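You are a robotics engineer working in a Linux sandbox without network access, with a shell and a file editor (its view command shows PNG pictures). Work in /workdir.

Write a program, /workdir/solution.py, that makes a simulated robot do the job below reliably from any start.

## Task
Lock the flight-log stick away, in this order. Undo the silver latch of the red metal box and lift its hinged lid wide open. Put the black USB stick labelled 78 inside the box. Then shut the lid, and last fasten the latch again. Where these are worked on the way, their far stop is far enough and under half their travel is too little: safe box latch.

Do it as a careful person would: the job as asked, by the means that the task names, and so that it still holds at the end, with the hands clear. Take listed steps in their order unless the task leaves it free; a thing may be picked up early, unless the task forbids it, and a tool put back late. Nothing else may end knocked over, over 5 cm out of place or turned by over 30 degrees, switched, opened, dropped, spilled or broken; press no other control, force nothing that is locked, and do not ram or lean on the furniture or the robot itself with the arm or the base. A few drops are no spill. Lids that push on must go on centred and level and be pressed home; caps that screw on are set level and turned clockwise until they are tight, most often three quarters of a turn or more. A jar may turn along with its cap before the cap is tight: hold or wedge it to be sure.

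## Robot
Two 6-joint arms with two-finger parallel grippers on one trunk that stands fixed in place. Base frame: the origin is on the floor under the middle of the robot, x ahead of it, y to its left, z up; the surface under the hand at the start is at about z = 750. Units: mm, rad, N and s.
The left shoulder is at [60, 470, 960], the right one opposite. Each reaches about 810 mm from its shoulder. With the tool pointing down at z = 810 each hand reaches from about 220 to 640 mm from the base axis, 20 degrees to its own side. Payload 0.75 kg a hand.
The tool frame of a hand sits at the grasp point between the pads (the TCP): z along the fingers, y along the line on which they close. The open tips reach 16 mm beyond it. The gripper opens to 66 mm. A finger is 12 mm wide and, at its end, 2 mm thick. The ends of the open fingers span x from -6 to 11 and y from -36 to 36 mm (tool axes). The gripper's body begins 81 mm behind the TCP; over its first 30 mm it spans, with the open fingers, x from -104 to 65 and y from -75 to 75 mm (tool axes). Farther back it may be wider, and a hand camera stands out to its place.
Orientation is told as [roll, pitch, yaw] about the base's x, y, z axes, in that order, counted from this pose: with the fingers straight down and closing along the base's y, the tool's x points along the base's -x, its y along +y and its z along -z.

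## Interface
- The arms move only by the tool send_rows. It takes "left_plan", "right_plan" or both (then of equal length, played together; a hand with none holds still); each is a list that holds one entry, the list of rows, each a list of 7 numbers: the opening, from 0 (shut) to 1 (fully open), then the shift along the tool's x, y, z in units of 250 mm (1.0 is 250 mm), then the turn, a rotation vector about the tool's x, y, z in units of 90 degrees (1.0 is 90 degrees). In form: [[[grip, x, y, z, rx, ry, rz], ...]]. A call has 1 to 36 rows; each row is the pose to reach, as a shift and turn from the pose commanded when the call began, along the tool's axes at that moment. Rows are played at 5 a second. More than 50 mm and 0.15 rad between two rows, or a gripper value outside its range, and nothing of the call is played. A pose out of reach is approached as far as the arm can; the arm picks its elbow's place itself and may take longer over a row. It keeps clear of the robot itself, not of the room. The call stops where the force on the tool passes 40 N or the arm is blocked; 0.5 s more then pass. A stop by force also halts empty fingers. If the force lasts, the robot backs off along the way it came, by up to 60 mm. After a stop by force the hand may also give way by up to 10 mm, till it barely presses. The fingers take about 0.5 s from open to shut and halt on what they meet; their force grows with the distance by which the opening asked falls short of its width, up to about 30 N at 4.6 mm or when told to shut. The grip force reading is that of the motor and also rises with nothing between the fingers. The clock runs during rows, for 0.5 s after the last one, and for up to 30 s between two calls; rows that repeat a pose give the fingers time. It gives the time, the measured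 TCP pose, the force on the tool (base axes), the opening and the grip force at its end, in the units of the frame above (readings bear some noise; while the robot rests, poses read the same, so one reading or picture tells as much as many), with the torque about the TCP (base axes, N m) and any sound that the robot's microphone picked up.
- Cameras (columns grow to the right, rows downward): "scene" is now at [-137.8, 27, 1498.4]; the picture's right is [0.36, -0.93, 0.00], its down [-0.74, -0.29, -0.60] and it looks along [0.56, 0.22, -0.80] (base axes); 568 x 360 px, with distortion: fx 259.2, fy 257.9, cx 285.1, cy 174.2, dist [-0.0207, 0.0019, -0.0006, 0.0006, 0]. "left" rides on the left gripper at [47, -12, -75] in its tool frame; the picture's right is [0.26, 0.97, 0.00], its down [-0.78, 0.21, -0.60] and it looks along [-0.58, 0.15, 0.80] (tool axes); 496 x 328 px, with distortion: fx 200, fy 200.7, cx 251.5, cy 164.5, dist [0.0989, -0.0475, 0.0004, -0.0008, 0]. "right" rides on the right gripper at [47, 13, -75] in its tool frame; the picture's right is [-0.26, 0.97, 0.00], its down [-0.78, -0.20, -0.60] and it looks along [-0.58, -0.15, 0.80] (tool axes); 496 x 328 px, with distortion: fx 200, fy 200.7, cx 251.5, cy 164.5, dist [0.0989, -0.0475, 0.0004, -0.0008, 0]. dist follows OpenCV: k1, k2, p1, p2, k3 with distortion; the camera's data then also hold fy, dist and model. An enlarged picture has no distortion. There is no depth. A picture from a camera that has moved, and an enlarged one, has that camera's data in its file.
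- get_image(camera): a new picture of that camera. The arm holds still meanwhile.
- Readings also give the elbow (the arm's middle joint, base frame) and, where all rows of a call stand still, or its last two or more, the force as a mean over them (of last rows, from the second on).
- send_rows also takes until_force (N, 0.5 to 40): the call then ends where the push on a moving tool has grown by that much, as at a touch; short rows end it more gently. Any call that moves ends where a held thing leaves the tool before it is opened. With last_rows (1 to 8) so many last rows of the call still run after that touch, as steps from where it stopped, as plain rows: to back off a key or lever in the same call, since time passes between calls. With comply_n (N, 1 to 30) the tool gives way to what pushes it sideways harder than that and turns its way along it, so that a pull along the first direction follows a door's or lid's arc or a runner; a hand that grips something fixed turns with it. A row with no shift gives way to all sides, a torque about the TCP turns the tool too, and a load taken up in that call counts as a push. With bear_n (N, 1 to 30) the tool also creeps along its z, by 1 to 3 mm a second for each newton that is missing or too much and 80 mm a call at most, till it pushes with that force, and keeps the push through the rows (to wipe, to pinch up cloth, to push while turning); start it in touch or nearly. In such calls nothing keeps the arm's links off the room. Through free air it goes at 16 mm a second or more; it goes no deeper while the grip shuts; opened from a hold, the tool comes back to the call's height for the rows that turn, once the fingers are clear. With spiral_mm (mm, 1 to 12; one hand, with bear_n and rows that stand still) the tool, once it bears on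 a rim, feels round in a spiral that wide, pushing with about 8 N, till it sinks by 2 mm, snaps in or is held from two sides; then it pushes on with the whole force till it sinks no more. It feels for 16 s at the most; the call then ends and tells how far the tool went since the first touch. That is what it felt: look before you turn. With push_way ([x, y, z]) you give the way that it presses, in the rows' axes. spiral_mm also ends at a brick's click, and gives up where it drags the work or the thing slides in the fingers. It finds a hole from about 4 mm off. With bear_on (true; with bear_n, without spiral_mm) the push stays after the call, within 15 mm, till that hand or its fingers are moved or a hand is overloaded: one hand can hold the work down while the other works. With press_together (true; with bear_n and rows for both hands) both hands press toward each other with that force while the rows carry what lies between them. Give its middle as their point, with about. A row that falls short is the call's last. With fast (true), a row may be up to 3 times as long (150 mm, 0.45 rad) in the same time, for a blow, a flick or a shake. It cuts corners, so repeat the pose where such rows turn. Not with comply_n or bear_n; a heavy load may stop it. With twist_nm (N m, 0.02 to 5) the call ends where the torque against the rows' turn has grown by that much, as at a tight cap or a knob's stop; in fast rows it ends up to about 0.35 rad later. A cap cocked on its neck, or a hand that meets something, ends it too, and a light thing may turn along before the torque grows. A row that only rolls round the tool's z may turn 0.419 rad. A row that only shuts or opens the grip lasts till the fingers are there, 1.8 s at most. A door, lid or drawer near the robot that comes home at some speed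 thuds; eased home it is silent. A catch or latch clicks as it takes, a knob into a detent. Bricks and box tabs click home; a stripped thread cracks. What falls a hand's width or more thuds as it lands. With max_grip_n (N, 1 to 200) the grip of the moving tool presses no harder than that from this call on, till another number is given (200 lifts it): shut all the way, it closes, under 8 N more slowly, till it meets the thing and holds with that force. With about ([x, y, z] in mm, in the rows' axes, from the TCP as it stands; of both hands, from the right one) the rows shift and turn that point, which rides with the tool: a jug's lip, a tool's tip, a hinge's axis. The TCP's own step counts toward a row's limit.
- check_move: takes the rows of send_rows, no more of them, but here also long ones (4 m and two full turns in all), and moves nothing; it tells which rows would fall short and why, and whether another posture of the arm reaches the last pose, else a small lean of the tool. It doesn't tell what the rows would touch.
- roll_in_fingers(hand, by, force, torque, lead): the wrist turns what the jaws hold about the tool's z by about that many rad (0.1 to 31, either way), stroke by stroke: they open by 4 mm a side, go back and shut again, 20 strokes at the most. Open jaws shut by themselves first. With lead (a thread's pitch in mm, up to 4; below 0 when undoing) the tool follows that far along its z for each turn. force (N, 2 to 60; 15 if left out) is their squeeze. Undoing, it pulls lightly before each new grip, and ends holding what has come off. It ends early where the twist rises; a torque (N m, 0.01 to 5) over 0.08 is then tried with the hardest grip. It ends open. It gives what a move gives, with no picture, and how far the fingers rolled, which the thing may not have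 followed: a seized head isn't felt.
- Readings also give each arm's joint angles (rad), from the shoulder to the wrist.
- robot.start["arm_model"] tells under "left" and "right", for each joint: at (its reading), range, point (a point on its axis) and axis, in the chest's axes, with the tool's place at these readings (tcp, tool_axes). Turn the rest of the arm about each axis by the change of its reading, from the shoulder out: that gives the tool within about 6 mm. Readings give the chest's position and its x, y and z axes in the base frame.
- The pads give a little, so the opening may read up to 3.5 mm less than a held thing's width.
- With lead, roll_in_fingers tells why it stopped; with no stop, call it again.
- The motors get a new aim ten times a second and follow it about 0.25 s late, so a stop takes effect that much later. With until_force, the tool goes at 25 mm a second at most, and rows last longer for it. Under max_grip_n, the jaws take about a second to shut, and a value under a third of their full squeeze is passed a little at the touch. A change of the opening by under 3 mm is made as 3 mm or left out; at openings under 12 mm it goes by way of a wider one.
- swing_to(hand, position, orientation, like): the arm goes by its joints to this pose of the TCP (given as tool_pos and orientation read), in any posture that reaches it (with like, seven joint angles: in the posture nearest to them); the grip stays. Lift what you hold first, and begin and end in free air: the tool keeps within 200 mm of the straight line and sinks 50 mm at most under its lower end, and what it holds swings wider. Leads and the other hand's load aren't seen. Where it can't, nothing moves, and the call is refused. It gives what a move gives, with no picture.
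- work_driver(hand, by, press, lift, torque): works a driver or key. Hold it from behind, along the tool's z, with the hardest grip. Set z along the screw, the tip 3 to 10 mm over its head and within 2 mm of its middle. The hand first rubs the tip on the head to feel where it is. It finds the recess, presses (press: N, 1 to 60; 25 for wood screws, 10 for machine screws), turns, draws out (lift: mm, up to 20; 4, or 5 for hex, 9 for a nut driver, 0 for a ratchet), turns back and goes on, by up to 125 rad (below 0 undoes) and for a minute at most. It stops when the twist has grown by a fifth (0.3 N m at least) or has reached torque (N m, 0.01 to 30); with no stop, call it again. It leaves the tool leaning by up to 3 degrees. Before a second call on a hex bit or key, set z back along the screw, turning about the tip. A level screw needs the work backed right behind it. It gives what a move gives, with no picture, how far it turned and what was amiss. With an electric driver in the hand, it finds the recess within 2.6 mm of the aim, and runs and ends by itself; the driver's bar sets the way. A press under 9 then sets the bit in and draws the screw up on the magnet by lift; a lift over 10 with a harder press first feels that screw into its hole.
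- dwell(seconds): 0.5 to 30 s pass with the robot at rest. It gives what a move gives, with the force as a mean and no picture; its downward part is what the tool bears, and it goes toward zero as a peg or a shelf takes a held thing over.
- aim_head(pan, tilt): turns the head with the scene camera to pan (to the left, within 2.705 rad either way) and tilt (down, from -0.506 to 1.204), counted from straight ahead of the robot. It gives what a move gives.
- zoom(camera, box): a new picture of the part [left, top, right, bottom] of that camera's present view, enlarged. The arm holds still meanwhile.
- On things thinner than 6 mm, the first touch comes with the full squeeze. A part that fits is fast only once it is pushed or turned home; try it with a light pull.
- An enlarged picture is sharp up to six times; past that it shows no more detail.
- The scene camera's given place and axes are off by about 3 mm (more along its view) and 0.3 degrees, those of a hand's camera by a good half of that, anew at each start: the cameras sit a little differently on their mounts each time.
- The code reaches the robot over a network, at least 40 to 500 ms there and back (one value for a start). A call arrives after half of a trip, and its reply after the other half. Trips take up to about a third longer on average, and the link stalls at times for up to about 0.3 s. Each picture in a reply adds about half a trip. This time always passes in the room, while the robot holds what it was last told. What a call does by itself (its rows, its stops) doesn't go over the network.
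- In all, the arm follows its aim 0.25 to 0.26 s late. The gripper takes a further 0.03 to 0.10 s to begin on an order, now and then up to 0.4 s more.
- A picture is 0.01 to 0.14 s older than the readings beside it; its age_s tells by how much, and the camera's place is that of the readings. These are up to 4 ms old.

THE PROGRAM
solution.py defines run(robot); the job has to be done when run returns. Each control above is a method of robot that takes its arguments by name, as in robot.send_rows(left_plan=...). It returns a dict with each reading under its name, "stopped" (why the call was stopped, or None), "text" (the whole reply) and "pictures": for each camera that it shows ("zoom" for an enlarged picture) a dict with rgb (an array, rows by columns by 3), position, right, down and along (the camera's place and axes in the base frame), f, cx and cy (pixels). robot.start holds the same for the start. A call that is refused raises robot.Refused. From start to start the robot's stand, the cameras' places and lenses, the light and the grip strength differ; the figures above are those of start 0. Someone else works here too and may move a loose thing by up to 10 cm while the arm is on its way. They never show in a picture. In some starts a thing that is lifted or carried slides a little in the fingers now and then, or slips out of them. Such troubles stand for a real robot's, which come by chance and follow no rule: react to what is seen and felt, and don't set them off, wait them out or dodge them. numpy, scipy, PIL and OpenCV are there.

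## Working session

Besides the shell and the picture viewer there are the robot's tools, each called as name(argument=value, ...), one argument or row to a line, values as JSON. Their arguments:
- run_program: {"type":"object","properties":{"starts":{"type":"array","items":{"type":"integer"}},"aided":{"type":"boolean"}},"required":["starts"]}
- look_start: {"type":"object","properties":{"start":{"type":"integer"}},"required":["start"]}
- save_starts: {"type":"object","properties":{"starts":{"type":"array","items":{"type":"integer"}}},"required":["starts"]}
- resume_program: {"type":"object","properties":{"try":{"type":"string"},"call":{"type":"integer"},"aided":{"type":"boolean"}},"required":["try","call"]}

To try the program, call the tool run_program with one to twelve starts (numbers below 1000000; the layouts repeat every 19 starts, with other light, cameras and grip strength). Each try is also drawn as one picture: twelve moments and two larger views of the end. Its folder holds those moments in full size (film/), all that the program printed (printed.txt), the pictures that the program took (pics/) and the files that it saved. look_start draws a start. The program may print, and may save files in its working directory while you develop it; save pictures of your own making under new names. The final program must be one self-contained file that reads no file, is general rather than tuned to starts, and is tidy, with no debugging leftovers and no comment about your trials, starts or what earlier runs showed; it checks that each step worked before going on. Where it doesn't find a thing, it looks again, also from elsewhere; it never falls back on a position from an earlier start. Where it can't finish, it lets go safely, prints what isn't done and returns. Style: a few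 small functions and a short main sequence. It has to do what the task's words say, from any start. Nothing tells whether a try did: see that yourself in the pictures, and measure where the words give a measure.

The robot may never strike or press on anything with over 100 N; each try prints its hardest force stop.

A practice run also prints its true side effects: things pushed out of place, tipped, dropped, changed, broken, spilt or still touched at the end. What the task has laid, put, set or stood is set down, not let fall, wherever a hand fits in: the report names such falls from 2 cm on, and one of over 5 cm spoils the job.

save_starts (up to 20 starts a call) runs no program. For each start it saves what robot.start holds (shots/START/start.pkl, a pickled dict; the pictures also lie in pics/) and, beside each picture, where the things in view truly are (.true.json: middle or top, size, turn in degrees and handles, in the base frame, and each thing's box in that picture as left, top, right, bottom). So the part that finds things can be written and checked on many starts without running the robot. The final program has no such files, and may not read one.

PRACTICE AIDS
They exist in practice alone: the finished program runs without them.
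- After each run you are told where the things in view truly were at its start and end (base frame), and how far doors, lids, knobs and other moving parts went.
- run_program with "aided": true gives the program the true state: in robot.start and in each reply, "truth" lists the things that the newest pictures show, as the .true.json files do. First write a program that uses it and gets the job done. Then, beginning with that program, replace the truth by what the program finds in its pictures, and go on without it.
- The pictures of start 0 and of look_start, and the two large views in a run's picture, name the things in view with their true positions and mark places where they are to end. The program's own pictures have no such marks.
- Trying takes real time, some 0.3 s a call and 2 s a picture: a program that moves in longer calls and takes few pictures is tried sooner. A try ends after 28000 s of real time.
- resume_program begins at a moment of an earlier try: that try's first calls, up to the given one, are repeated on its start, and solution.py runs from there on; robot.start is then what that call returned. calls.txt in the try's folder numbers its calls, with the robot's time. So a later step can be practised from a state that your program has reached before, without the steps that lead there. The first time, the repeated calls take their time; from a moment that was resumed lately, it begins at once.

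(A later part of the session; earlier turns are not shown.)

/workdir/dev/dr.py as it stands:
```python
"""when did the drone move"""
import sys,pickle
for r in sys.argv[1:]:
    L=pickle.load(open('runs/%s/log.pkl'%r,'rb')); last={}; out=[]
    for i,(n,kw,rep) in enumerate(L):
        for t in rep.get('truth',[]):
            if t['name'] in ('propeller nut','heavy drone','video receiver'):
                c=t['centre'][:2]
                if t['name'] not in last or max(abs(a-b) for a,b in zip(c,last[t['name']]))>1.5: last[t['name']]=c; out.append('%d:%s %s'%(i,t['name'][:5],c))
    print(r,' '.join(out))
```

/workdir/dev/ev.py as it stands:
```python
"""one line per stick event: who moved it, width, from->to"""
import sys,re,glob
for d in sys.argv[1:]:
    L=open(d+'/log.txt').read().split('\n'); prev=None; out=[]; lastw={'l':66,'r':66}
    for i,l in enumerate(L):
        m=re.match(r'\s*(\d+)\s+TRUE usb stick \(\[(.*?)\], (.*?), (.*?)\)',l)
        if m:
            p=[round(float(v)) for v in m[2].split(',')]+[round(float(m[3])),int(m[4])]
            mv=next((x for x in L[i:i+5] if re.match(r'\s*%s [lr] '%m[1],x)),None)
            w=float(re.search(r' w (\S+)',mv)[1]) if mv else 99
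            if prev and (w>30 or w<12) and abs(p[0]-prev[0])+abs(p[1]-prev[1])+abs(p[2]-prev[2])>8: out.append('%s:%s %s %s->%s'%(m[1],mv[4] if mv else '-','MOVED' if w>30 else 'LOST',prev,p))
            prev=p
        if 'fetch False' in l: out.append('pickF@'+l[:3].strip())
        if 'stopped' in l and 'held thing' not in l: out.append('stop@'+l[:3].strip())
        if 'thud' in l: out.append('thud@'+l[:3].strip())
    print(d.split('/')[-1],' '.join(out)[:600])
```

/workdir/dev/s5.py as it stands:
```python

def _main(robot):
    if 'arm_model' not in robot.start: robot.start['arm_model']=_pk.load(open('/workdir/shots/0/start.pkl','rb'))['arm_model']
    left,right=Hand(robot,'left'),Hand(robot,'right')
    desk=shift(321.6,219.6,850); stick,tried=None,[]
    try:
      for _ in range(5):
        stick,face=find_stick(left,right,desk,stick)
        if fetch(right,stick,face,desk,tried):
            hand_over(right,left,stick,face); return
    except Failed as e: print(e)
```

```bash
cd /workdir; grep -v " fit" runs/035_start32/log.txt | sed -n 1,36p | cut -c1-150; python3 dev/dr.py 035_start32 | cut -c1-200 | head; echo; awk '$1>=76 && $1<=160' runs/034_start34/log.txt | grep -v " fit\|true_up\|find_box" | cut -c1-120; python3 dev/dr.py 034_start34 | cut -c1-200 | head
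```

```text
  1       TRUE safe box latch 90
  1       TRUE safe box lid 100
  1       TRUE usb stick ([605.0, -102.0, 758.0], 0.0, 90)
  1       TRUE battery safe box ([316.0, 223.0, 802.0], -91.0, 0)
  2     find_face lab [ 607.6 -110.2  761.    90.4] (0.9s)
  2     best_grasp [ 600.9 -117.   756. ] in stick [-6.8  6.8 -5. ] head 48 lean 42 (2.0s)
  3 r 113.8 n25 [ 304. -253.  907.] e [ 2.7 -2.6  6.9] 1.7 F [ 2 -3  2] w 65.9 
  4 r 117.0 n12 [ 519. -177.  812.] e [ 0.4 -1.6 -1.7] 0.1 F [-11  -4   6] w 65.9 
  6     find_face lab [ 608.  -100.   761.    90.1] (0.1s)
  6     true_up [ 2.3 -6.7 -2.5 -0.4  0.3 -0. ] (0.0s)
  7 r 119.4 n2 [ 542. -167.  805.] e [ 1.   0.4 -0. ] 0.3 F [-7 -5  8] w 65.9 
  9     find_face lab [ 607.2 -110.4  761.    90.2] (0.1s)
  9     true_up [ 2.7 -7.3 -1.1 -0.4  0.8  0.1] (0.0s)
 10 r 121.4 n2 [ 561. -159.  797.] e [-1.8  0.5  0.8] 0.3 F [-12  -6   6] w 65.9 
 12     find_face lab [ 607.6 -110.2  761.    90.5] (0.1s)
 12     true_up [ 2.1 -7.8  1.2 -0.8  1.2 -0.2] (0.0s)
 12     close_in 3 (0.5s)
 13 r 123.7 n3 [ 565. -159.  775.] e [ 1.2 -0.2 -0.5] 0.5 F [-11  -7   7] w 65.9 
 14 r 126.1 n8 [ 594. -126.  768.] e [-0.  -1.2 -0.1] 0.3 F [-14  -7   7] w 65.9 
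 15 r 127.9 n5 [ 595. -124.  766.] e [ 1.6  2.  -1.9] 0.4 F [-10  -6  10] w 65.9 
 16       TRUE usb stick ([615.0, -96.0, 759.0], -42.0, 92)
 16 r 131.5 n3 [ 596. -125.  766.] e [ 1.1 -0.3 -0.3] 0.4 F [-8 -5  7] w 19.8 
 17       TRUE usb stick ([583.0, -131.0, 760.0], -42.0, 91)
 17 r 133.4 n5 [ 564. -158.  768.] e [-2.3 -0.2 -5.7] 0.6 F [ 13   7 -12] w 19.8 
 17     fetch True (2.6s)
 18       TRUE usb stick ([569.0, -146.0, 780.0], -42.0, 87)
 18 r 134.5 n2 [ 550. -173.  790.] e [-0.5 -0.3 -0.2] 0.1 F [ 12   8 -11] w 19.8 
 19       TRUE usb stick ([337.0, -254.0, 795.0], 36.0, 84)
 19 r 138.5 n15 [ 355. -287.  807.] e [-1.4  0.3 -9.4] 0.5 F [ 10   3 -10] w 19.8 
 20       TRUE usb stick ([337.0, -255.0, 804.0], 37.0, 85)
 20 r 139.7 n2 [ 356. -287.  817.] e [ 0.  -0.2  0.1] 0.4 F [-2  1 -9] w 19.8 
 21       TRUE usb stick ([278.0, -166.0, 814.0], 37.0, 85)
 21 r 141.6 n6 [ 297. -200.  826.] e [ 0.3 -2.6 -1.2] 0.4 F [12  5 -9] w 19.8 
 21     carry True (0.0s)
 22       TRUE usb stick ([277.0, -166.0, 814.0], 37.0, 85)
 22 l 147.8 n27 [ 228. -106.  910.] e [-1.7  2.2 -1.3] 0.7 F [-3 17  1] w 65.6 
035_start32 3:prope [359.0, -3.0] 3:video [638.0, -228.0] 6:heavy [720.0, 25.0]

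 76 r 109.8 n3 [ 300. -306.  939.] e [-4.7 -0.5 -1.3] 0.4 F [  2   2 -10] w 66.0 
 77 r 115.4 n24 [ 277. -450. 1118.] e [-2.6 -0.2 -2.3] 0.6 F [ 2  1 -8] w 66.0 
 79     find_face lab [ 611.4 -108.5  761.    83.6] (0.8s)
 82     best_grasp [ 608.4 -110.5  756. ] in stick [-2.3  2.8 -5. ] head 42 lean 42 (1.9s)
 83 r 125.9 n26 [ 308. -305.  902.] e [ 3.7 -1.3  1.5] 2.0 F [ 3 -2  2] w 66.0 
 84 r 129.2 n13 [ 525. -176.  807.] e [-0.3 -2.8 -5. ] 0.6 F [-10  -8   6] w 66.0 
 85 r 130.2 n2 [ 525. -172.  813.] e [0.3 0.6 0.3] 0.2 F [ 1 -1 -8] w 66.0 
 87     find_face lab [ 606.5 -112.6  761.    83.3] (0.1s)
 88 r 131.7 n2 [ 545. -159.  806.] e [-0.7  1.5  1.3] 0.4 F [-12  -8   6] w 66.0 
 90     find_face lab [ 611.5 -109.3  761.    83.6] (0.1s)
 91 r 133.2 n2 [ 566. -148.  795.] e [ 0.3  0.1 -0.9] 0.1 F [-12  -9   6] w 66.0 
 93     find_face lab [ 611.4 -109.   761.    83.8] (0.1s)
 93     close_in 3 (0.4s)
 94 r 135.1 n3 [ 569. -148.  776.] e [ 2.1 -0.4  0.4] 0.2 F [-11  -5   9] w 66.0 
 95 r 137.0 n8 [ 580. -128.  765.] e [-20.7 -10.5  -3.2] 1.7 F [16  6 -6] w 66.0 stopped in row 7 (right hand): the forc
 96       TRUE usb stick ([606.0, -92.0, 758.0], -6.0, 90)
 96 r 138.4 n4 [ 586. -121.  765.] e [-14.5  -3.7  -2.8] 2.9 F [18  9 -6] w 66.0 stopped in row 4 (right hand): the forc
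 97 r 139.6 n3 [ 591. -119.  770.] e [-9.4 -1.2  1.8] 2.8 F [-34 -16   8] w 65.5 
 98 r 141.3 n5 [ 591. -118.  770.] e [0.4 0.3 0. ] 0.0 F [-30 -13  10] w 65.5 
 99       TRUE usb stick ([604.0, -87.0, 758.0], -8.0, 90)
 99 r 145.3 n3 [ 599. -117.  776.] e [7.4 1.6 6.2] 2.8 F [-6 -3  6] w 0.0 
100 r 147.3 n3 [ 592. -107.  776.] e [-6.7  9.6  0. ] 0.8 F [-2  4  4] w 64.8 
101 r 149.0 n5 [ 567. -146.  788.] e [ 8.1 -8.3  4.2] 1.1 F [ 14   7 -12] w 65.8 
102 r 150.0 n2 [ 567. -148.  790.] e [ 1.   0.6 -5.9] 5.6 F [ 12   6 -13] w 65.8 
103 r 153.7 n15 [ 302. -303.  888.] e [ -2.7   0.3 -12.2] 1.5 F [12  4 -1] w 65.8 
103     fetch False (2.4s)
104 r 155.2 n3 [ 300. -305.  940.] e [-2.1 -1.8 -0.3] 0.8 F [  2   2 -11] w 65.8 
105 r 161.0 n26 [ 278. -449. 1115.] e [-2.   1.3 -4.7] 0.3 F [ 0  0 -8] w 65.8 
107     find_face lab [612.  -97.3 761.   82.6] (0.8s)
110     best_grasp [ 601.8 -104.8  756. ] in stick [-8.7  9.1 -5. ] head 47 lean 38 (2.0s)
111 r 171.3 n25 [ 308. -307.  904.] e [ 3.7 -2.8  3.9] 1.7 F [ 1 -4  6] w 65.8 
112 r 174.6 n13 [ 521. -172.  810.] e [-1.2 -1.  -2.9] 0.7 F [-11  -6   6] w 65.8 
113 r 175.6 n2 [ 523. -171.  811.] e [ 0.3 -0.8 -2.2] 0.4 F [-2 -2 -4] w 65.8 
115     find_face lab [610.5 -95.2 761.   83.7] (0.1s)
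116 r 177.2 n2 [ 544. -159.  808.] e [ 1.1 -0.8  3.1] 0.5 F [-11  -6   7] w 65.8 
117 r 178.2 n2 [ 542. -158.  805.] e [-0.7  0.5 -0.6] 0.6 F [-11  -6   7] w 65.8 
119     find_face lab [609.3 -98.4 761.   82.3] (0.1s)
120 r 179.8 n2 [ 563. -146.  798.] e [-0.2 -0.1  0.6] 0.4 F [-10  -7   9] w 65.8 
122     find_face lab [612.2 -98.5 761.   82.9] (0.1s)
122     close_in 3 (0.5s)
123 r 181.6 n3 [ 565. -144.  776.] e [ 1.1  0.6 -0.9] 0.6 F [-14  -7   6] w 65.8 
124       TRUE usb stick ([604.0, -86.0, 758.0], -8.0, 90)
124 r 183.8 n8 [ 591. -111.  768.] e [-4.   0.5 -0.5] 1.0 F [-30 -16  10] w 65.0 
125       TRUE usb stick ([604.0, -86.0, 758.0], -9.0, 90)
125 r 185.4 n5 [ 591. -111.  768.] e [ 0.1  0.6 -0.4] 0.1 F [-25 -14   8] w 65.2 
126       TRUE usb stick ([610.0, -79.0, 758.0], -46.0, 90)
126 r 189.1 n3 [ 595. -110.  770.] e [3.7 0.4 1.8] 1.4 F [-8 -5  6] w 19.8 
127       TRUE usb stick ([586.0, -105.0, 758.0], -44.0, 90)
127 r 191.6 n5 [ 564. -145.  777.] e [ 0.4 -1.3 -0.1] 0.6 F [ 5  2 -1] w 0.5 stopped in row 5 (right hand): the held thi
128 r 192.6 n2 [ 564. -144.  805.] e [1.3 1.6 8.3] 1.4 F [ 12   8 -13] w 0.5 
129 r 196.3 n15 [ 300. -301.  892.] e [-4.4  2.5 -8.1] 1.2 F [11  9 -3] w 0.5 
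129     fetch False (2.6s)
130 r 197.6 n3 [ 300. -303.  938.] e [-0.6 -2.2 -2.1] 0.5 F [  2   1 -11] w 0.5 
131 r 203.2 n25 [ 275. -449. 1115.] e [-4.5  1.3 -4.9] 0.7 F [ 2  1 -9] w 0.5 
133     find_face lab [ 589.9 -114.   761.    45.7] (0.7s)
136     best_grasp [ 580.8 -123.3  756. ] in stick [-13.   0.  -5.] head 46 lean 42 (1.8s)
137 r 213.4 n25 [ 309. -306.  902.] e [ 4.2 -2.4  2.4] 2.0 F [ 3 -1  4] w 66.0 
138 r 216.2 n11 [ 499. -191.  811.] e [-1.7 -2.9 -2.7] 0.4 F [-10  -8   7] w 66.0 
139 r 217.3 n2 [ 501. -187.  813.] e [ 0.6  0.8 -0.7] 0.4 F [-10  -7   4] w 66.0 
141     find_face lab [ 594.4 -114.   761.    45.9] (0.1s)
142 r 218.8 n2 [ 520. -176.  805.] e [-0.5  0.2 -0.1] 0.4 F [-13  -7   5] w 66.0 
144     find_face lab [ 589.6 -114.2  761.    45.8] (0.1s)
145 r 220.5 n2 [ 542. -165.  797.] e [ 1.  -0.6  0.5] 0.3 F [-12  -8   6] w 66.0 
147     find_face lab [ 589.2 -114.3  761.    45.9] (0.1s)
147     close_in 3 (0.5s)
148 r 222.3 n3 [ 541. -161.  776.] e [-0.8  2.3 -0.3] 0.6 F [-10  -8   8] w 66.0 
149 r 224.5 n8 [ 573. -132.  768.] e [ 0.1 -1.1  0.3] 0.6 F [-13  -6   8] w 66.0 
150 r 226.1 n5 [ 574. -130.  764.] e [ 0.9  1.6 -4.4] 0.3 F [-11  -7  13] w 66.0 
151       TRUE usb stick ([583.0, -101.0, 758.0], -45.0, 90)
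151 r 229.9 n3 [ 574. -125.  763.] e [-0.4  5.3 -0.4] 0.5 F [-6 -2  8] w 19.8 
152       TRUE usb stick ([553.0, -139.0, 762.0], -45.0, 90)
152 r 231.6 n5 [ 544. -163.  768.] e [ 0.7 -4.8 -3.6] 0.8 F [ 13   7 -13] w 19.8 
152     fetch True (2.3s)
153       TRUE usb stick ([538.0, -154.0, 783.0], -45.0, 90)
153 r 232.6 n2 [ 530. -177.  789.] e [-0.2  0.2 -1. ] 0.3 F [ 12   8 -12] w 19.8 
154       TRUE usb stick ([332.0, -270.0, 798.0], 35.0, 89)
154 r 236.2 n15 [ 356. -288.  807.] e [-0.4 -1.4 -9.8] 0.5 F [ 13   3 -10] w 19.8 
155       TRUE usb stick ([331.0, -271.0, 808.0], 36.0, 89)
155 r 237.3 n2 [ 354. -288.  817.] e [-2.  -1.3  0.6] 0.6 F [ -3  -1 -11] w 19.8 
156       TRUE usb stick ([274.0, -180.0, 815.0], 36.0, 88)
156 r 239.1 n6 [ 297. -197.  825.] e [ 1.1  0.1 -2. ] 0.6 F [13  6 -8] w 19.8 
156     carry True (0.0s)
157       TRUE usb stick ([273.0, -179.0, 816.0], 36.0, 88)
157 l 244.9 n26 [ 235. -106.  906.] e [ 5.4  2.4 -4.6] 0.8 F [-4 18  1] w 66.0 
158 l 246.0 n2 [ 229. -110.  911.] e [-0.4 -2.   0.3] 0.4 F [  4 -17  -3] w 66.0 
160     find_face lab [ 283.5 -180.7  820.   126.3] (0.1s)
034_start34 0:prope [359.0, -53.0] 42:heavy [720.0, -25.0] 57:video [638.0, -278.0] 95:heavy [725.0, -22.0] 96:heavy [731.0, -20.0] 97:heavy [733.0, -19.0] 100:heavy [735.0, -19.0] 111:prope [375.0, -
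```

```bash
cd /workdir; cat dev/main.py dev/dbg.py > solution.py; cp dev/main.py dev/main_v6.py; cat > dev/lid.sh <<'E'
for r in "$@"; do echo ${r#runs/} $(grep "TRUE usb" $r/log.txt | tail -1 | cut -c25-) lid $(grep "TRUE safe box lid" $r/log.txt | awk '{printf "%s:%s ",$1,$NF}') est $(grep find_box $r/log.txt | grep -o "lid [0-9]*" | uniq | awk '{printf "%s ",$2}') box $(grep "TRUE battery" $r/log.txt | sed 's/.*(\[//' | awk -F, '{printf "%d ",$1}' | tr ' ' '\n' | uniq | tr '\n' ' '); done
E
```

```text
(no output)
```

run_program(
  starts=[27,26,36,38,39,40],
  aided=true,
)

```text
start 27: the program ran to its end; ended at 324 s after 214 calls; force stops 0; side effects: none; picture: runs/036_start27/film.png
truly, at the start (base frame, mm): safe box latch middle [227.0, 80.0, 861.0], turned to 0.0 degrees (shut 0.0, open 90.0); safe box lid middle [318.0, 170.0, 853.0], turned to -0.0 degrees (shut 0.0, open 100.0); usb stick middle [544.0, -155.0, 758.0], turned -4.0 degrees; battery safe box middle [309.0, 170.0, 802.0], turned -90.0 degrees; aisle side propeller middle [551.0, -540.0, 870.0], turned -90.0 degrees; aisle side small motor middle [557.0, -556.0, 857.0], turned to 0.0 degrees (shut 0.0, open 360.0); propeller nut middle [359.0, -53.0, 907.0], turned -90.0 degrees; blue parts tray middle [495.0, 320.0, 759.0], turned -90.0 degrees; yellow parts tray middle [495.0, 180.0, 759.0], turned -90.0 degrees; aisle side heavy motor middle [359.0, -53.0, 860.0], turned to -0.0 degrees (shut 0.0, open 360.0)
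truly, at the end (base frame, mm): safe box latch middle [227.0, 82.0, 861.0], turned to -0.0 degrees (shut 0.0, open 90.0); safe box lid middle [319.0, 171.0, 853.0], turned to -0.0 degrees (shut 0.0, open 100.0); aisle side propeller middle [551.0, -540.0, 870.0], turned -90.0 degrees; aisle side small motor middle [557.0, -556.0, 857.0], turned to 0.0 degrees (shut 0.0, open 360.0); microfibre cloth middle [303.0, 598.0, 753.0], its own corners [[189.0, 694.0, 753.0], [204.0, 490.0, 753.0], [410.0, 505.0, 753.0], [394.0, 709.0, 754.0]], 100% lying open; battery safe box middle [310.0, 171.0, 802.0], turned -91.0 degrees; blue parts tray middle [495.0, 320.0, 759.0], turned -90.0 degrees
truly, parts that move: safe box latch turns from 0 (shut) to 90 (open) degrees: 0 at the start, 0 to 90 on the way, -0 at the end; safe box lid turns from 0 (shut) to 100 (open) degrees: -0 at the start, -0 to 100 on the way, -0 at the end; aisle side small motor turns from 0 (shut) to 360 (open) degrees: 0 at the start, 0 to 0 on the way, 0 at the end; aisle side heavy motor turns from 0 (shut) to 360 (open) degrees: -0 at the start, -0 to -0 on the way, -0 at the end; outer heavy motor turns from 0 (shut) to 360 (open) degrees: -0 at the start, -0 to -0 on the way, -0 at the end; inner whip aerial turns from 0 (shut) to 75 (open) degrees: -0 at the start, -0 to -0 on the way, -0 at the end; outer whip aerial turns from 0 (shut) to 75 (open) degrees: -0 at the start, -0 to -0 on the way, -0 at the end; inner heavy motor turns from 0 (shut) to 360 (open) degrees: -0 at the start, -0 to -0 on the way, -0 at the end

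start 26: the program ran to its end; ended at 245 s after 164 calls; force stops 0; side effects: none; picture: runs/036_start26/film.png
truly, at the start (base frame, mm): safe box latch middle [227.0, 130.0, 861.0], turned to 0.0 degrees (shut 0.0, open 90.0); safe box lid middle [318.0, 220.0, 853.0], turned to -0.0 degrees (shut 0.0, open 100.0); usb stick middle [544.0, -105.0, 758.0], turned -4.0 degrees; battery safe box middle [309.0, 220.0, 802.0], turned -90.0 degrees; propeller nut middle [359.0, -3.0, 907.0], turned -90.0 degrees; aisle side propeller middle [551.0, -490.0, 870.0], turned -90.0 degrees; aisle side small motor middle [557.0, -506.0, 857.0], turned to 0.0 degrees (shut 0.0, open 360.0); aisle side heavy motor middle [359.0, -3.0, 860.0], turned to -0.0 degrees (shut 0.0, open 360.0); yellow parts tray middle [495.0, 230.0, 759.0], turned -90.0 degrees; blue parts tray middle [495.0, 370.0, 759.0], turned -90.0 degrees
truly, at the end (base frame, mm): safe box latch middle [223.0, 130.0, 861.0], turned to -0.0 degrees (shut 0.0, open 90.0); safe box lid middle [315.0, 219.0, 853.0], turned to -0.0 degrees (shut 0.0, open 100.0); battery safe box middle [306.0, 219.0, 802.0], turned -90.0 degrees; aisle side propeller middle [551.0, -490.0, 870.0], turned -90.0 degrees; aisle side small motor middle [557.0, -506.0, 857.0], turned to 0.0 degrees (shut 0.0, open 360.0); microfibre cloth middle [303.0, 648.0, 753.0], its own corners [[189.0, 744.0, 753.0], [204.0, 540.0, 753.0], [410.0, 555.0, 753.0], [394.0, 759.0, 754.0]], 100% lying open; blue parts tray middle [495.0, 370.0, 759.0], turned -90.0 degrees
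truly, parts that move: safe box latch turns from 0 (shut) to 90 (open) degrees: 0 at the start, 0 to 90 on the way, -0 at the end; safe box lid turns from 0 (shut) to 100 (open) degrees: -0 at the start, -0 to 100 on the way, -0 at the end; aisle side small motor turns from 0 (shut) to 360 (open) degrees: 0 at the start, 0 to 0 on the way, 0 at the end; aisle side heavy motor turns from 0 (shut) to 360 (open) degrees: -0 at the start, -0 to -0 on the way, -0 at the end; outer heavy motor turns from 0 (shut) to 360 (open) degrees: -0 at the start, -0 to -0 on the way, -0 at the end; inner whip aerial turns from 0 (shut) to 75 (open) degrees: -0 at the start, -0 to -0 on the way, -0 at the end; outer whip aerial turns from 0 (shut) to 75 (open) degrees: -0 at the start, -0 to -0 on the way, -0 at the end; inner heavy motor turns from 0 (shut) to 360 (open) degrees: -0 at the start, -0 to -0 on the way, -0 at the end

start 36: the program ran to its end; ended at 247 s after 161 calls; force stops 0; side effects: none; picture: runs/036_start36/film.png
truly, at the start (base frame, mm): safe box latch middle [227.0, 80.0, 861.0], turned to 0.0 degrees (shut 0.0, open 90.0); safe box lid middle [318.0, 170.0, 853.0], turned to -0.0 degrees (shut 0.0, open 100.0); usb stick middle [544.0, -155.0, 758.0], turned -4.0 degrees; propeller nut middle [359.0, -53.0, 907.0], turned -90.0 degrees; aisle side heavy motor middle [359.0, -53.0, 860.0], turned to -0.0 degrees (shut 0.0, open 360.0); battery safe box middle [309.0, 170.0, 802.0], turned -90.0 degrees; frame standoff middle [479.0, 292.0, 755.0], turned -85.0 degrees; frame standoff middle [480.0, 284.0, 755.0], turned -89.0 degrees; frame standoff middle [487.0, 304.0, 755.0], turned -66.0 degrees; blue parts tray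 middle [495.0, 320.0, 759.0], turned -90.0 degrees; yellow parts tray middle [495.0, 180.0, 759.0], turned -90.0 degrees
truly, at the end (base frame, mm): safe box latch middle [220.0, 82.0, 861.0], turned to -0.0 degrees (shut 0.0, open 90.0); safe box lid middle [312.0, 171.0, 853.0], turned to -0.0 degrees (shut 0.0, open 100.0); aisle side propeller middle [551.0, -540.0, 870.0], turned -90.0 degrees; aisle side small motor middle [557.0, -556.0, 857.0], turned to 0.0 degrees (shut 0.0, open 360.0); microfibre cloth middle [303.0, 598.0, 753.0], its own corners [[189.0, 694.0, 753.0], [204.0, 490.0, 753.0], [410.0, 505.0, 753.0], [394.0, 709.0, 754.0]], 100% lying open; battery safe box middle [303.0, 171.0, 802.0], turned -90.0 degrees
truly, parts that move: safe box latch turns from 0 (shut) to 90 (open) degrees: 0 at the start, 0 to 90 on the way, -0 at the end; safe box lid turns from 0 (shut) to 100 (open) degrees: -0 at the start, -0 to 100 on the way, -0 at the end; aisle side heavy motor turns from 0 (shut) to 360 (open) degrees: -0 at the start, -0 to -0 on the way, -0 at the end; aisle side small motor turns from 0 (shut) to 360 (open) degrees: 0 at the start, 0 to 0 on the way, 0 at the end; outer heavy motor turns from 0 (shut) to 360 (open) degrees: -0 at the start, -0 to -0 on the way, -0 at the end; inner whip aerial turns from 0 (shut) to 75 (open) degrees: -0 at the start, -0 to -0 on the way, -0 at the end; outer whip aerial turns from 0 (shut) to 75 (open) degrees: -0 at the start, -0 to -0 on the way, -0 at the end; inner heavy motor turns from 0 (shut) to 360 (open) degrees: -0 at the start, -0 to -0 on the way, -0 at the end

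start 38: the program ran to its end; ended at 280 s after 164 calls; force stops 0; side effects: none; picture: runs/036_start38/film.png
truly, at the start (base frame, mm): safe box latch middle [277.0, 80.0, 861.0], turned to 0.0 degrees (shut 0.0, open 90.0); safe box lid middle [368.0, 170.0, 853.0], turned to -0.0 degrees (shut 0.0, open 100.0); usb stick middle [594.0, -155.0, 758.0], turned -4.0 degrees; propeller nut middle [409.0, -53.0, 907.0], turned -90.0 degrees; aisle side heavy motor middle [409.0, -53.0, 860.0], turned to -0.0 degrees (shut 0.0, open 360.0); battery safe box middle [359.0, 170.0, 802.0], turned -90.0 degrees
truly, at the end (base frame, mm): safe box latch middle [277.0, 80.0, 861.0], turned to -0.0 degrees (shut 0.0, open 90.0); safe box lid middle [369.0, 169.0, 853.0], turned to -0.0 degrees (shut 0.0, open 100.0); microfibre cloth middle [353.0, 598.0, 753.0], its own corners [[239.0, 694.0, 753.0], [254.0, 490.0, 753.0], [460.0, 505.0, 753.0], [444.0, 709.0, 754.0]], 100% lying open; battery safe box middle [360.0, 169.0, 802.0], turned -91.0 degrees; aisle side propeller middle [601.0, -540.0, 870.0], turned -90.0 degrees
truly, parts that move: safe box latch turns from 0 (shut) to 90 (open) degrees: 0 at the start, 0 to 90 on the way, -0 at the end; safe box lid turns from 0 (shut) to 100 (open) degrees: -0 at the start, -0 to 100 on the way, -0 at the end; aisle side heavy motor turns from 0 (shut) to 360 (open) degrees: -0 at the start, -0 to -0 on the way, -0 at the end; aisle side small motor turns from 0 (shut) to 360 (open) degrees: 0 at the start, 0 to 0 on the way, 0 at the end; outer heavy motor turns from 0 (shut) to 360 (open) degrees: -0 at the start, -0 to -0 on the way, -0 at the end; receiver band button slides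 from 0 (shut) to 1 (open) mm: -0 at the start, -0 to -0 on the way, -0 at the end; inner whip aerial turns from 0 (shut) to 75 (open) degrees: -0 at the start, -0 to -0 on the way, -0 at the end; outer whip aerial turns from 0 (shut) to 75 (open) degrees: -0 at the start, -0 to -0 on the way, -0 at the end

start 39: the program ran to its end; ended at 218 s after 160 calls; force stops 0; side effects: none; picture: runs/036_start39/film.png
truly, at the start (base frame, mm): safe box latch middle [227.0, 130.0, 861.0], turned to 0.0 degrees (shut 0.0, open 90.0); safe box lid middle [318.0, 220.0, 853.0], turned to -0.0 degrees (shut 0.0, open 100.0); usb stick middle [544.0, -105.0, 758.0], turned -4.0 degrees; battery safe box middle [309.0, 220.0, 802.0], turned -90.0 degrees; propeller nut middle [359.0, -3.0, 907.0], turned -90.0 degrees; aisle side propeller middle [551.0, -490.0, 870.0], turned -90.0 degrees; aisle side small motor middle [557.0, -506.0, 857.0], turned to 0.0 degrees (shut 0.0, open 360.0); aisle side heavy motor middle [359.0, -3.0, 860.0], turned to -0.0 degrees (shut 0.0, open 360.0); yellow parts tray middle [495.0, 230.0, 759.0], turned -90.0 degrees
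truly, at the end (base frame, mm): safe box latch middle [229.0, 132.0, 861.0], turned to -0.0 degrees (shut 0.0, open 90.0); safe box lid middle [321.0, 221.0, 853.0], turned to -0.0 degrees (shut 0.0, open 100.0); aisle side propeller middle [551.0, -490.0, 870.0], turned -90.0 degrees; battery safe box middle [312.0, 221.0, 802.0], turned -91.0 degrees; aisle side small motor middle [557.0, -506.0, 857.0], turned to 0.0 degrees (shut 0.0, open 360.0); microfibre cloth middle [303.0, 648.0, 753.0], its own corners [[189.0, 744.0, 753.0], [204.0, 540.0, 753.0], [410.0, 555.0, 753.0], [394.0, 759.0, 754.0]], 100% lying open; blue parts tray middle [495.0, 370.0, 759.0], turned -90.0 degrees
truly, parts that move: safe box latch turns from 0 (shut) to 90 (open) degrees: 0 at the start, 0 to 90 on the way, -0 at the end; safe box lid turns from 0 (shut) to 100 (open) degrees: -0 at the start, -0 to 100 on the way, -0 at the end; aisle side small motor turns from 0 (shut) to 360 (open) degrees: 0 at the start, 0 to 0 on the way, 0 at the end; aisle side heavy motor turns from 0 (shut) to 360 (open) degrees: -0 at the start, -0 to -0 on the way, -0 at the end; outer heavy motor turns from 0 (shut) to 360 (open) degrees: -0 at the start, -0 to -0 on the way, -0 at the end; inner whip aerial turns from 0 (shut) to 75 (open) degrees: -0 at the start, -0 to -0 on the way, -0 at the end; outer whip aerial turns from 0 (shut) to 75 (open) degrees: -0 at the start, -0 to -0 on the way, -0 at the end; inner heavy motor turns from 0 (shut) to 360 (open) degrees: -0 at the start, -0 to -0 on the way, -0 at the end

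start 40: the program ran to its end; ended at 276 s after 170 calls; force stops 0; side effects: none; picture: runs/036_start40/film.png
truly, at the start (base frame, mm): safe box latch middle [227.0, 80.0, 861.0], turned to 0.0 degrees (shut 0.0, open 90.0); safe box lid middle [318.0, 170.0, 853.0], turned to -0.0 degrees (shut 0.0, open 100.0); usb stick middle [544.0, -155.0, 758.0], turned -4.0 degrees; battery safe box middle [309.0, 170.0, 802.0], turned -90.0 degrees; propeller nut middle [359.0, -53.0, 907.0], turned -90.0 degrees; aisle side propeller middle [551.0, -540.0, 870.0], turned -90.0 degrees; aisle side small motor middle [557.0, -556.0, 857.0], turned to 0.0 degrees (shut 0.0, open 360.0); blue parts tray middle [495.0, 320.0, 759.0], turned -90.0 degrees; aisle side heavy motor middle [359.0, -53.0, 860.0], turned to -0.0 degrees (shut 0.0, open 360.0); yellow parts tray middle [495.0, 180.0, 759.0], turned -90.0 degrees
truly, at the end (base frame, mm): safe box latch middle [224.0, 78.0, 861.0], turned to -0.0 degrees (shut 0.0, open 90.0); safe box lid middle [313.0, 169.0, 853.0], turned to -0.0 degrees (shut 0.0, open 100.0); aisle side propeller middle [551.0, -540.0, 870.0], turned -90.0 degrees; aisle side small motor middle [557.0, -556.0, 857.0], turned to 0.0 degrees (shut 0.0, open 360.0); microfibre cloth middle [303.0, 598.0, 753.0], its own corners [[189.0, 694.0, 753.0], [204.0, 490.0, 753.0], [410.0, 505.0, 753.0], [394.0, 709.0, 754.0]], 100% lying open; battery safe box middle [304.0, 169.0, 802.0], turned -89.0 degrees; blue parts tray middle [495.0, 320.0, 759.0], turned -90.0 degrees
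truly, parts that move: safe box latch turns from 0 (shut) to 90 (open) degrees: 0 at the start, 0 to 90 on the way, -0 at the end; safe box lid turns from 0 (shut) to 100 (open) degrees: -0 at the start, -0 to 100 on the way, -0 at the end; aisle side small motor turns from 0 (shut) to 360 (open) degrees: 0 at the start, 0 to 0 on the way, 0 at the end; aisle side heavy motor turns from 0 (shut) to 360 (open) degrees: -0 at the start, -0 to -0 on the way, -0 at the end; outer heavy motor turns from 0 (shut) to 360 (open) degrees: -0 at the start, -0 to -0 on the way, -0 at the end; inner whip aerial turns from 0 (shut) to 75 (open) degrees: -0 at the start, -0 to -0 on the way, -0 at the end; outer whip aerial turns from 0 (shut) to 75 (open) degrees: -0 at the start, -0 to -0 on the way, -0 at the end; inner heavy motor turns from 0 (shut) to 360 (open) degrees: -0 at the start, -0 to -0 on the way, -0 at the end
```

```bash
cd /workdir; python3 dev/ev.py runs/036_* | cut -c1-300; bash dev/lid.sh runs/036_*
```

```text
036_start26 
036_start27 
036_start36 
036_start38 
036_start39 
036_start40 106:l MOVED [315, 151, 766, -1, 103]->[315, 153, 758, -1, 90]
036_start26 ([311.0, 203.0, 758.0], 0.0, 90) lid 1:0 43:27 44:60 45:89 46:94 47:100 124:74 125:41 126:12 127:8 128:4 129:0 est 0 100 0 box 309 310 308 309 308 306
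036_start27 ([316.0, 158.0, 758.0], 1.0, 90) lid 1:0 39:26 40:59 41:89 42:93 43:99 44:100 176:74 177:40 178:9 179:6 180:2 181:0 est 0 100 0 box 309 308 309 310
036_start36 ([307.0, 152.0, 758.0], -1.0, 90) lid 1:0 38:26 39:60 40:90 41:94 42:100 116:99 117:98 118:72 119:39 120:9 121:5 122:1 123:0 est 0 99 0 box 309 310 307 306 307 308 307 305 303 302 303
036_start38 ([369.0, 150.0, 758.0], 0.0, 90) lid 1:0 39:28 40:60 41:89 42:93 43:100 121:75 122:41 123:11 124:7 125:3 126:0 est 0 100 0 box 359 358 359 360 362 361 360
036_start39 ([320.0, 206.0, 758.0], 1.0, 90) lid 1:0 39:27 40:60 41:89 42:94 43:100 120:75 121:41 122:11 123:8 124:3 125:0 est 0 100 0 box 309 308 311 310 311 310 311 312
036_start40 ([309.0, 154.0, 758.0], 0.0, 90) lid 1:0 42:25 43:60 44:89 45:94 46:100 125:74 126:40 127:13 128:8 129:4 130:0 est 0 100 0 box 309 307 309 310 309 310 308 306 305 304
```

```bash
cd /workdir; awk '$1>=94 && $1<=172' runs/036_start27/log.txt | grep -v " fit" | cut -c1-125
```

```text
 94       TRUE usb stick ([284.0, -180.0, 764.0], 38.0, 88)
 94 r 135.5 n2 [ 296. -198.  769.] e [ 0.2  0.2 -0.1] 0.0 F [-7 -4  7] w 19.9 
 95       TRUE usb stick ([283.0, -180.0, 760.0], 38.0, 88)
 95 r 137.2 n5 [ 296. -198.  765.] e [-0.1 -0.1 -3.9] 0.1 F [-6 -5  6] w 19.9 
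 96 r 138.4 n2 [ 296. -198.  765.] e [ 0.   0.1 -0.7] 0.1 F [-6 -4  7] w 19.9 
 97       TRUE usb stick ([283.0, -180.0, 756.0], 38.0, 88)
 97 r 140.1 n5 [ 296. -198.  761.] e [-0.4  0.  -3.7] 0.1 F [-9 -5  7] w 19.9 
 98       TRUE usb stick ([283.0, -180.0, 755.0], 38.0, 90)
 98 r 142.1 n3 [ 296. -198.  761.] e [0.2 0.1 0. ] 0.0 F [0 0 0] w 35.9 
 99 r 143.4 n3 [ 311. -215.  795.] e [ 1.   1.3 -0.1] 0.7 F [ -5   0 -10] w 35.9 
100 r 145.1 n5 [ 338. -304.  845.] e [-2.9  1.  -0.6] 0.4 F [-2  0 -8] w 35.9 
100     hand_over False (0.5s)
101 l 151.2 n26 [ 250.  426. 1094.] e [ -0.5   5.8 -26. ] 1.3 F [  1  -1 -11] w 65.9 
102 r 152.9 n5 [ 337. -306.  938.] e [-3.2 -1.7 -2.2] 0.3 F [ -2   2 -10] w 35.9 
103 r 156.3 n13 [ 273. -448. 1118.] e [-7.1  1.8 -1.9] 0.7 F [ 0  1 -8] w 35.9 
105     find_face lab [ 283.9 -182.8  761.   127.5] (0.8s)
108     find_box [318.7 174.1 850.   -1.1] lid 100.0 (0.1s)
108     best_grasp [ 291.8 -193.1  756. ] in stick [-13.   0.  -5.] head 128 lean 38 (1.4s)
109 r 164.4 n13 [ 304. -302.  901.] e [ 4.5 -4.2  1. ] 0.8 F [ 3 -2  5] w 65.5 
110 r 166.1 n4 [ 314. -262.  839.] e [-1.2  0.1 -0.4] 0.4 F [-11  -4   5] w 65.5 
112     find_face lab [ 284.9 -184.5  761.   127.7] (0.1s)
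112     true_up [-2.2  1.9 -4.1  0.6  0.1 -0.6] (0.0s)
113 r 167.9 n2 [ 321. -250.  818.] e [-0.  -0.3  0.2] 0.3 F [-11  -4   5] w 65.5 
115     find_face lab [ 284.  -183.   761.   127.7] (0.1s)
115     true_up [-2.6  2.2 -3.7  0.4 -0.  -0.7] (0.0s)
116 r 169.9 n2 [ 326. -236.  797.] e [0.2 1.5 0.3] 0.1 F [-11  -5   6] w 65.5 
118     find_face lab [ 284.2 -183.1  761.   127.7] (0.2s)
118     true_up [-2.9  2.4 -3.1  0.2 -0.2 -0.8] (0.0s)
118     close_in 3 (0.5s)
119 r 171.9 n3 [ 327. -236.  776.] e [ 1.5  0.4 -0.3] 0.3 F [12  4 -8] w 65.5 
120 r 174.2 n8 [ 298. -202.  768.] e [-0.1 -1.2 -0.4] 0.6 F [11  5 -7] w 65.5 
121 r 176.0 n5 [ 299. -201.  768.] e [ 1.3  0.9 -0.1] 0.6 F [ 7  2 -2] w 65.5 
122       TRUE usb stick ([283.0, -180.0, 755.0], 39.0, 90)
122 r 179.7 n3 [ 299. -201.  768.] e [-0.2  0.  -0.2] 0.3 F [ 5  2 -1] w 19.9 
123       TRUE usb stick ([309.0, -215.0, 762.0], 39.0, 91)
123 r 181.4 n5 [ 325. -236.  774.] e [-1.   1.1 -1.7] 0.5 F [-7 -1 -4] w 19.9 
123     fetch True (1.9s)
124       TRUE usb stick ([319.0, -230.0, 782.0], 39.0, 91)
124 r 182.5 n2 [ 334. -251.  795.] e [-1.3 -0.5 -3.3] 0.4 F [-4  1 -8] w 19.9 
125       TRUE usb stick ([339.0, -264.0, 806.0], 38.0, 91)
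125 r 183.8 n3 [ 355. -286.  818.] e [-0.7  0.6  0.4] 0.3 F [-4  1 -8] w 19.9 
126       TRUE usb stick ([281.0, -177.0, 813.0], 39.0, 90)
126 r 185.8 n6 [ 296. -199.  826.] e [ 0.7 -2.7 -1.9] 0.4 F [12  5 -7] w 19.9 
126     carry True (0.0s)
127       TRUE usb stick ([280.0, -177.0, 814.0], 39.0, 90)
127 l 191.9 n26 [ 232. -105.  903.] e [ 2.6  3.3 -8. ] 1.5 F [-3 20  1] w 65.9 
128       TRUE usb stick ([279.0, -177.0, 814.0], 38.0, 90)
128 l 193.0 n2 [ 230. -111.  915.] e [ 0.2 -2.6  4.6] 0.7 F [  4 -20  -3] w 65.9 
129 l 194.2 n2 [ 230. -110.  914.] e [ 0.1 -1.8  3. ] 0.6 F [  3 -14   1] w 65.9 
130 l 195.3 n2 [ 229. -108.  911.] e [-0.3  0.5  0. ] 0.3 F [ 2 -6  4] w 65.9 
132     find_face lab [ 274.2 -188.3  820.   127.5] (0.1s)
132     true_up [14.5 20.  -2.7  1.1  3.6  4.1] (0.0s)
133 l 197.3 n2 [ 242. -122.  874.] e [ 0.6  2.2 -7.6] 1.2 F [-3 17  3] w 65.9 
134 l 198.4 n2 [ 240. -126.  885.] e [-1.5 -1.8  2.9] 0.5 F [  3 -20  -4] w 65.9 
135 l 199.5 n2 [ 241. -124.  883.] e [-0.6 -0.5  1. ] 0.4 F [  2 -15  -2] w 65.9 
137     find_face lab [ 282.  -178.   820.   127.2] (0.1s)
137     true_up [15.4 19.9 -3.1  0.9  3.9  3.9] (0.0s)
138 l 201.4 n2 [ 254. -138.  850.] e [ 0.9  1.5 -2.9] 0.3 F [-5 24  2] w 65.9 
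139       TRUE usb stick ([279.0, -177.0, 815.0], 38.0, 90)
139 l 202.5 n2 [ 255. -141.  855.] e [ 2.2 -1.3  1.9] 0.3 F [-3 19 -1] w 65.9 
140 l 203.6 n2 [ 253. -140.  854.] e [ 0.5 -0.9  1. ] 0.2 F [  4 -28  -5] w 65.9 
142     find_face lab [ 281.7 -177.   820.   127.1] (0.1s)
142     true_up [15.1 19.5 -2.3  1.2  4.1  4. ] (0.0s)
142     close_in 3 (0.6s)
143 l 206.0 n4 [ 265. -157.  819.] e [-1.1 -0.8 -2.2] 0.1 F [-6 26  3] w 65.9 
144 l 207.1 n2 [ 265. -157.  822.] e [-0.5 -0.7  0.4] 0.3 F [ 2 -8 -8] w 65.9 
145       TRUE usb stick ([280.0, -176.0, 815.0], 38.0, 90)
145 l 210.8 n3 [ 266. -158.  826.] e [ 0.8 -0.8  4.1] 0.4 F [  4 -24   0] w 19.9 
146       TRUE usb stick ([280.0, -176.0, 816.0], 38.0, 90)
146 r 212.8 n3 [ 295. -199.  828.] e [ 0.  -0.4  0. ] 0.2 F [ 4  2 -5] w 39.8 
147       TRUE usb stick ([281.0, -176.0, 816.0], 38.0, 90)
147 r 214.1 n3 [ 313. -222.  866.] e [ 0.1  0.9 -2. ] 0.3 F [-4  0 -9] w 39.8 
148       TRUE usb stick ([281.0, -176.0, 817.0], 38.0, 90)
148 r 215.8 n5 [ 340. -312.  915.] e [-3.  -0.3 -0.9] 0.5 F [-3  1 -9] w 39.8 
148     hand_over True (0.6s)
149       TRUE usb stick ([264.0, -144.0, 884.0], 38.0, 90)
149 l 217.3 n4 [ 239. -132.  899.] e [-1.5  1.5 -2.7] 0.2 F [  5 -24  -4] w 19.9 
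150       TRUE usb stick ([269.0, 5.0, 889.0], -2.0, 124)
150 l 220.1 n10 [268.  16. 906.] e [ -0.1   1.4 -11.1] 0.2 F [-1 -3 -8] w 19.9 
151       TRUE usb stick ([270.0, 4.0, 902.0], -2.0, 124)
151 l 221.3 n2 [268.  15. 918.] e [0.6 1.  1. ] 0.4 F [ 0 -2 -8] w 19.9 
152       TRUE usb stick ([311.0, 158.0, 894.0], -1.0, 122)
152 l 223.9 n9 [313. 173. 912.] e [-0.2 -1.5 -5.3] 0.5 F [ 11 -13  -2] w 19.9 
153       TRUE usb stick ([310.0, 161.0, 899.0], -1.0, 123)
153 l 225.0 n2 [312. 175. 916.] e [-0.5  0.6 -0.7] 0.4 F [-2  1 -9] w 19.9 
154       TRUE usb stick ([317.0, 158.0, 796.0], 0.0, 123)
154 l 226.9 n6 [317. 171. 814.] e [ 4.2 -3.1  1.9] 0.3 F [ 4 -4  5] w 19.9 
155       TRUE usb stick ([312.0, 161.0, 793.0], 0.0, 123)
155 l 228.0 n2 [313. 174. 811.] e [ 0.1  0.  -1.2] 0.2 F [ 11 -13  -5] w 19.9 
155     carry True (0.1s)
156       TRUE usb stick ([314.0, 159.0, 763.0], 0.0, 99)
156 l 230.4 n8 [314. 173. 774.] e [ 0.9 -1.3  2.3] 0.4 F [ 3 -2  8] w 19.9 
157       TRUE usb stick ([314.0, 160.0, 758.0], 0.0, 90)
157 l 231.9 n3 [313. 174. 772.] e [-0.8  0.8 -2.4] 0.3 F [ 3 -2  5] w 35.9 
158 l 233.2 n3 [313. 172. 814.] e [ 0.  -1.3 -1.3] 0.4 F [-2  2 -9] w 35.9 
159 l 235.1 n6 [310. 175. 939.] e [-2.7  3.  -0.6] 0.1 F [ -2   1 -10] w 35.9 
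160 l 239.2 n17 [ 246.  425. 1112.] e [-4.1  4.6 -8.4] 1.5 F [  1   0 -10] w 35.9 
161 r 240.3 n2 [ 341. -314.  936.] e [-2.2 -0.3 -3.8] 0.7 F [-1  1 -9] w 39.8 
162 r 243.5 n12 [ 274. -449. 1117.] e [-6.5  0.7 -3.1] 0.5 F [ 1  2 -8] w 39.8 
164     find_face lab [313.7 155.3 761.   90. ] (0.9s)
167     find_box [318.6 173.9 850.   -1.1] lid 100.0 (0.1s)
170     find_box [318.6 174.1 850.   -1.1] lid 100.0 (0.2s)
171 l 250.0 n2 [ 246.  425. 1115.] e [ 0.  -0.1  1.7] 0.2 F [ 2 -1 -3] w 26.5 
172 l 254.3 n18 [ 471.  187. 1086.] e [ 1.8  2.2 -1.8] 1.6 F [-16   9 -11] w 26.5 
```

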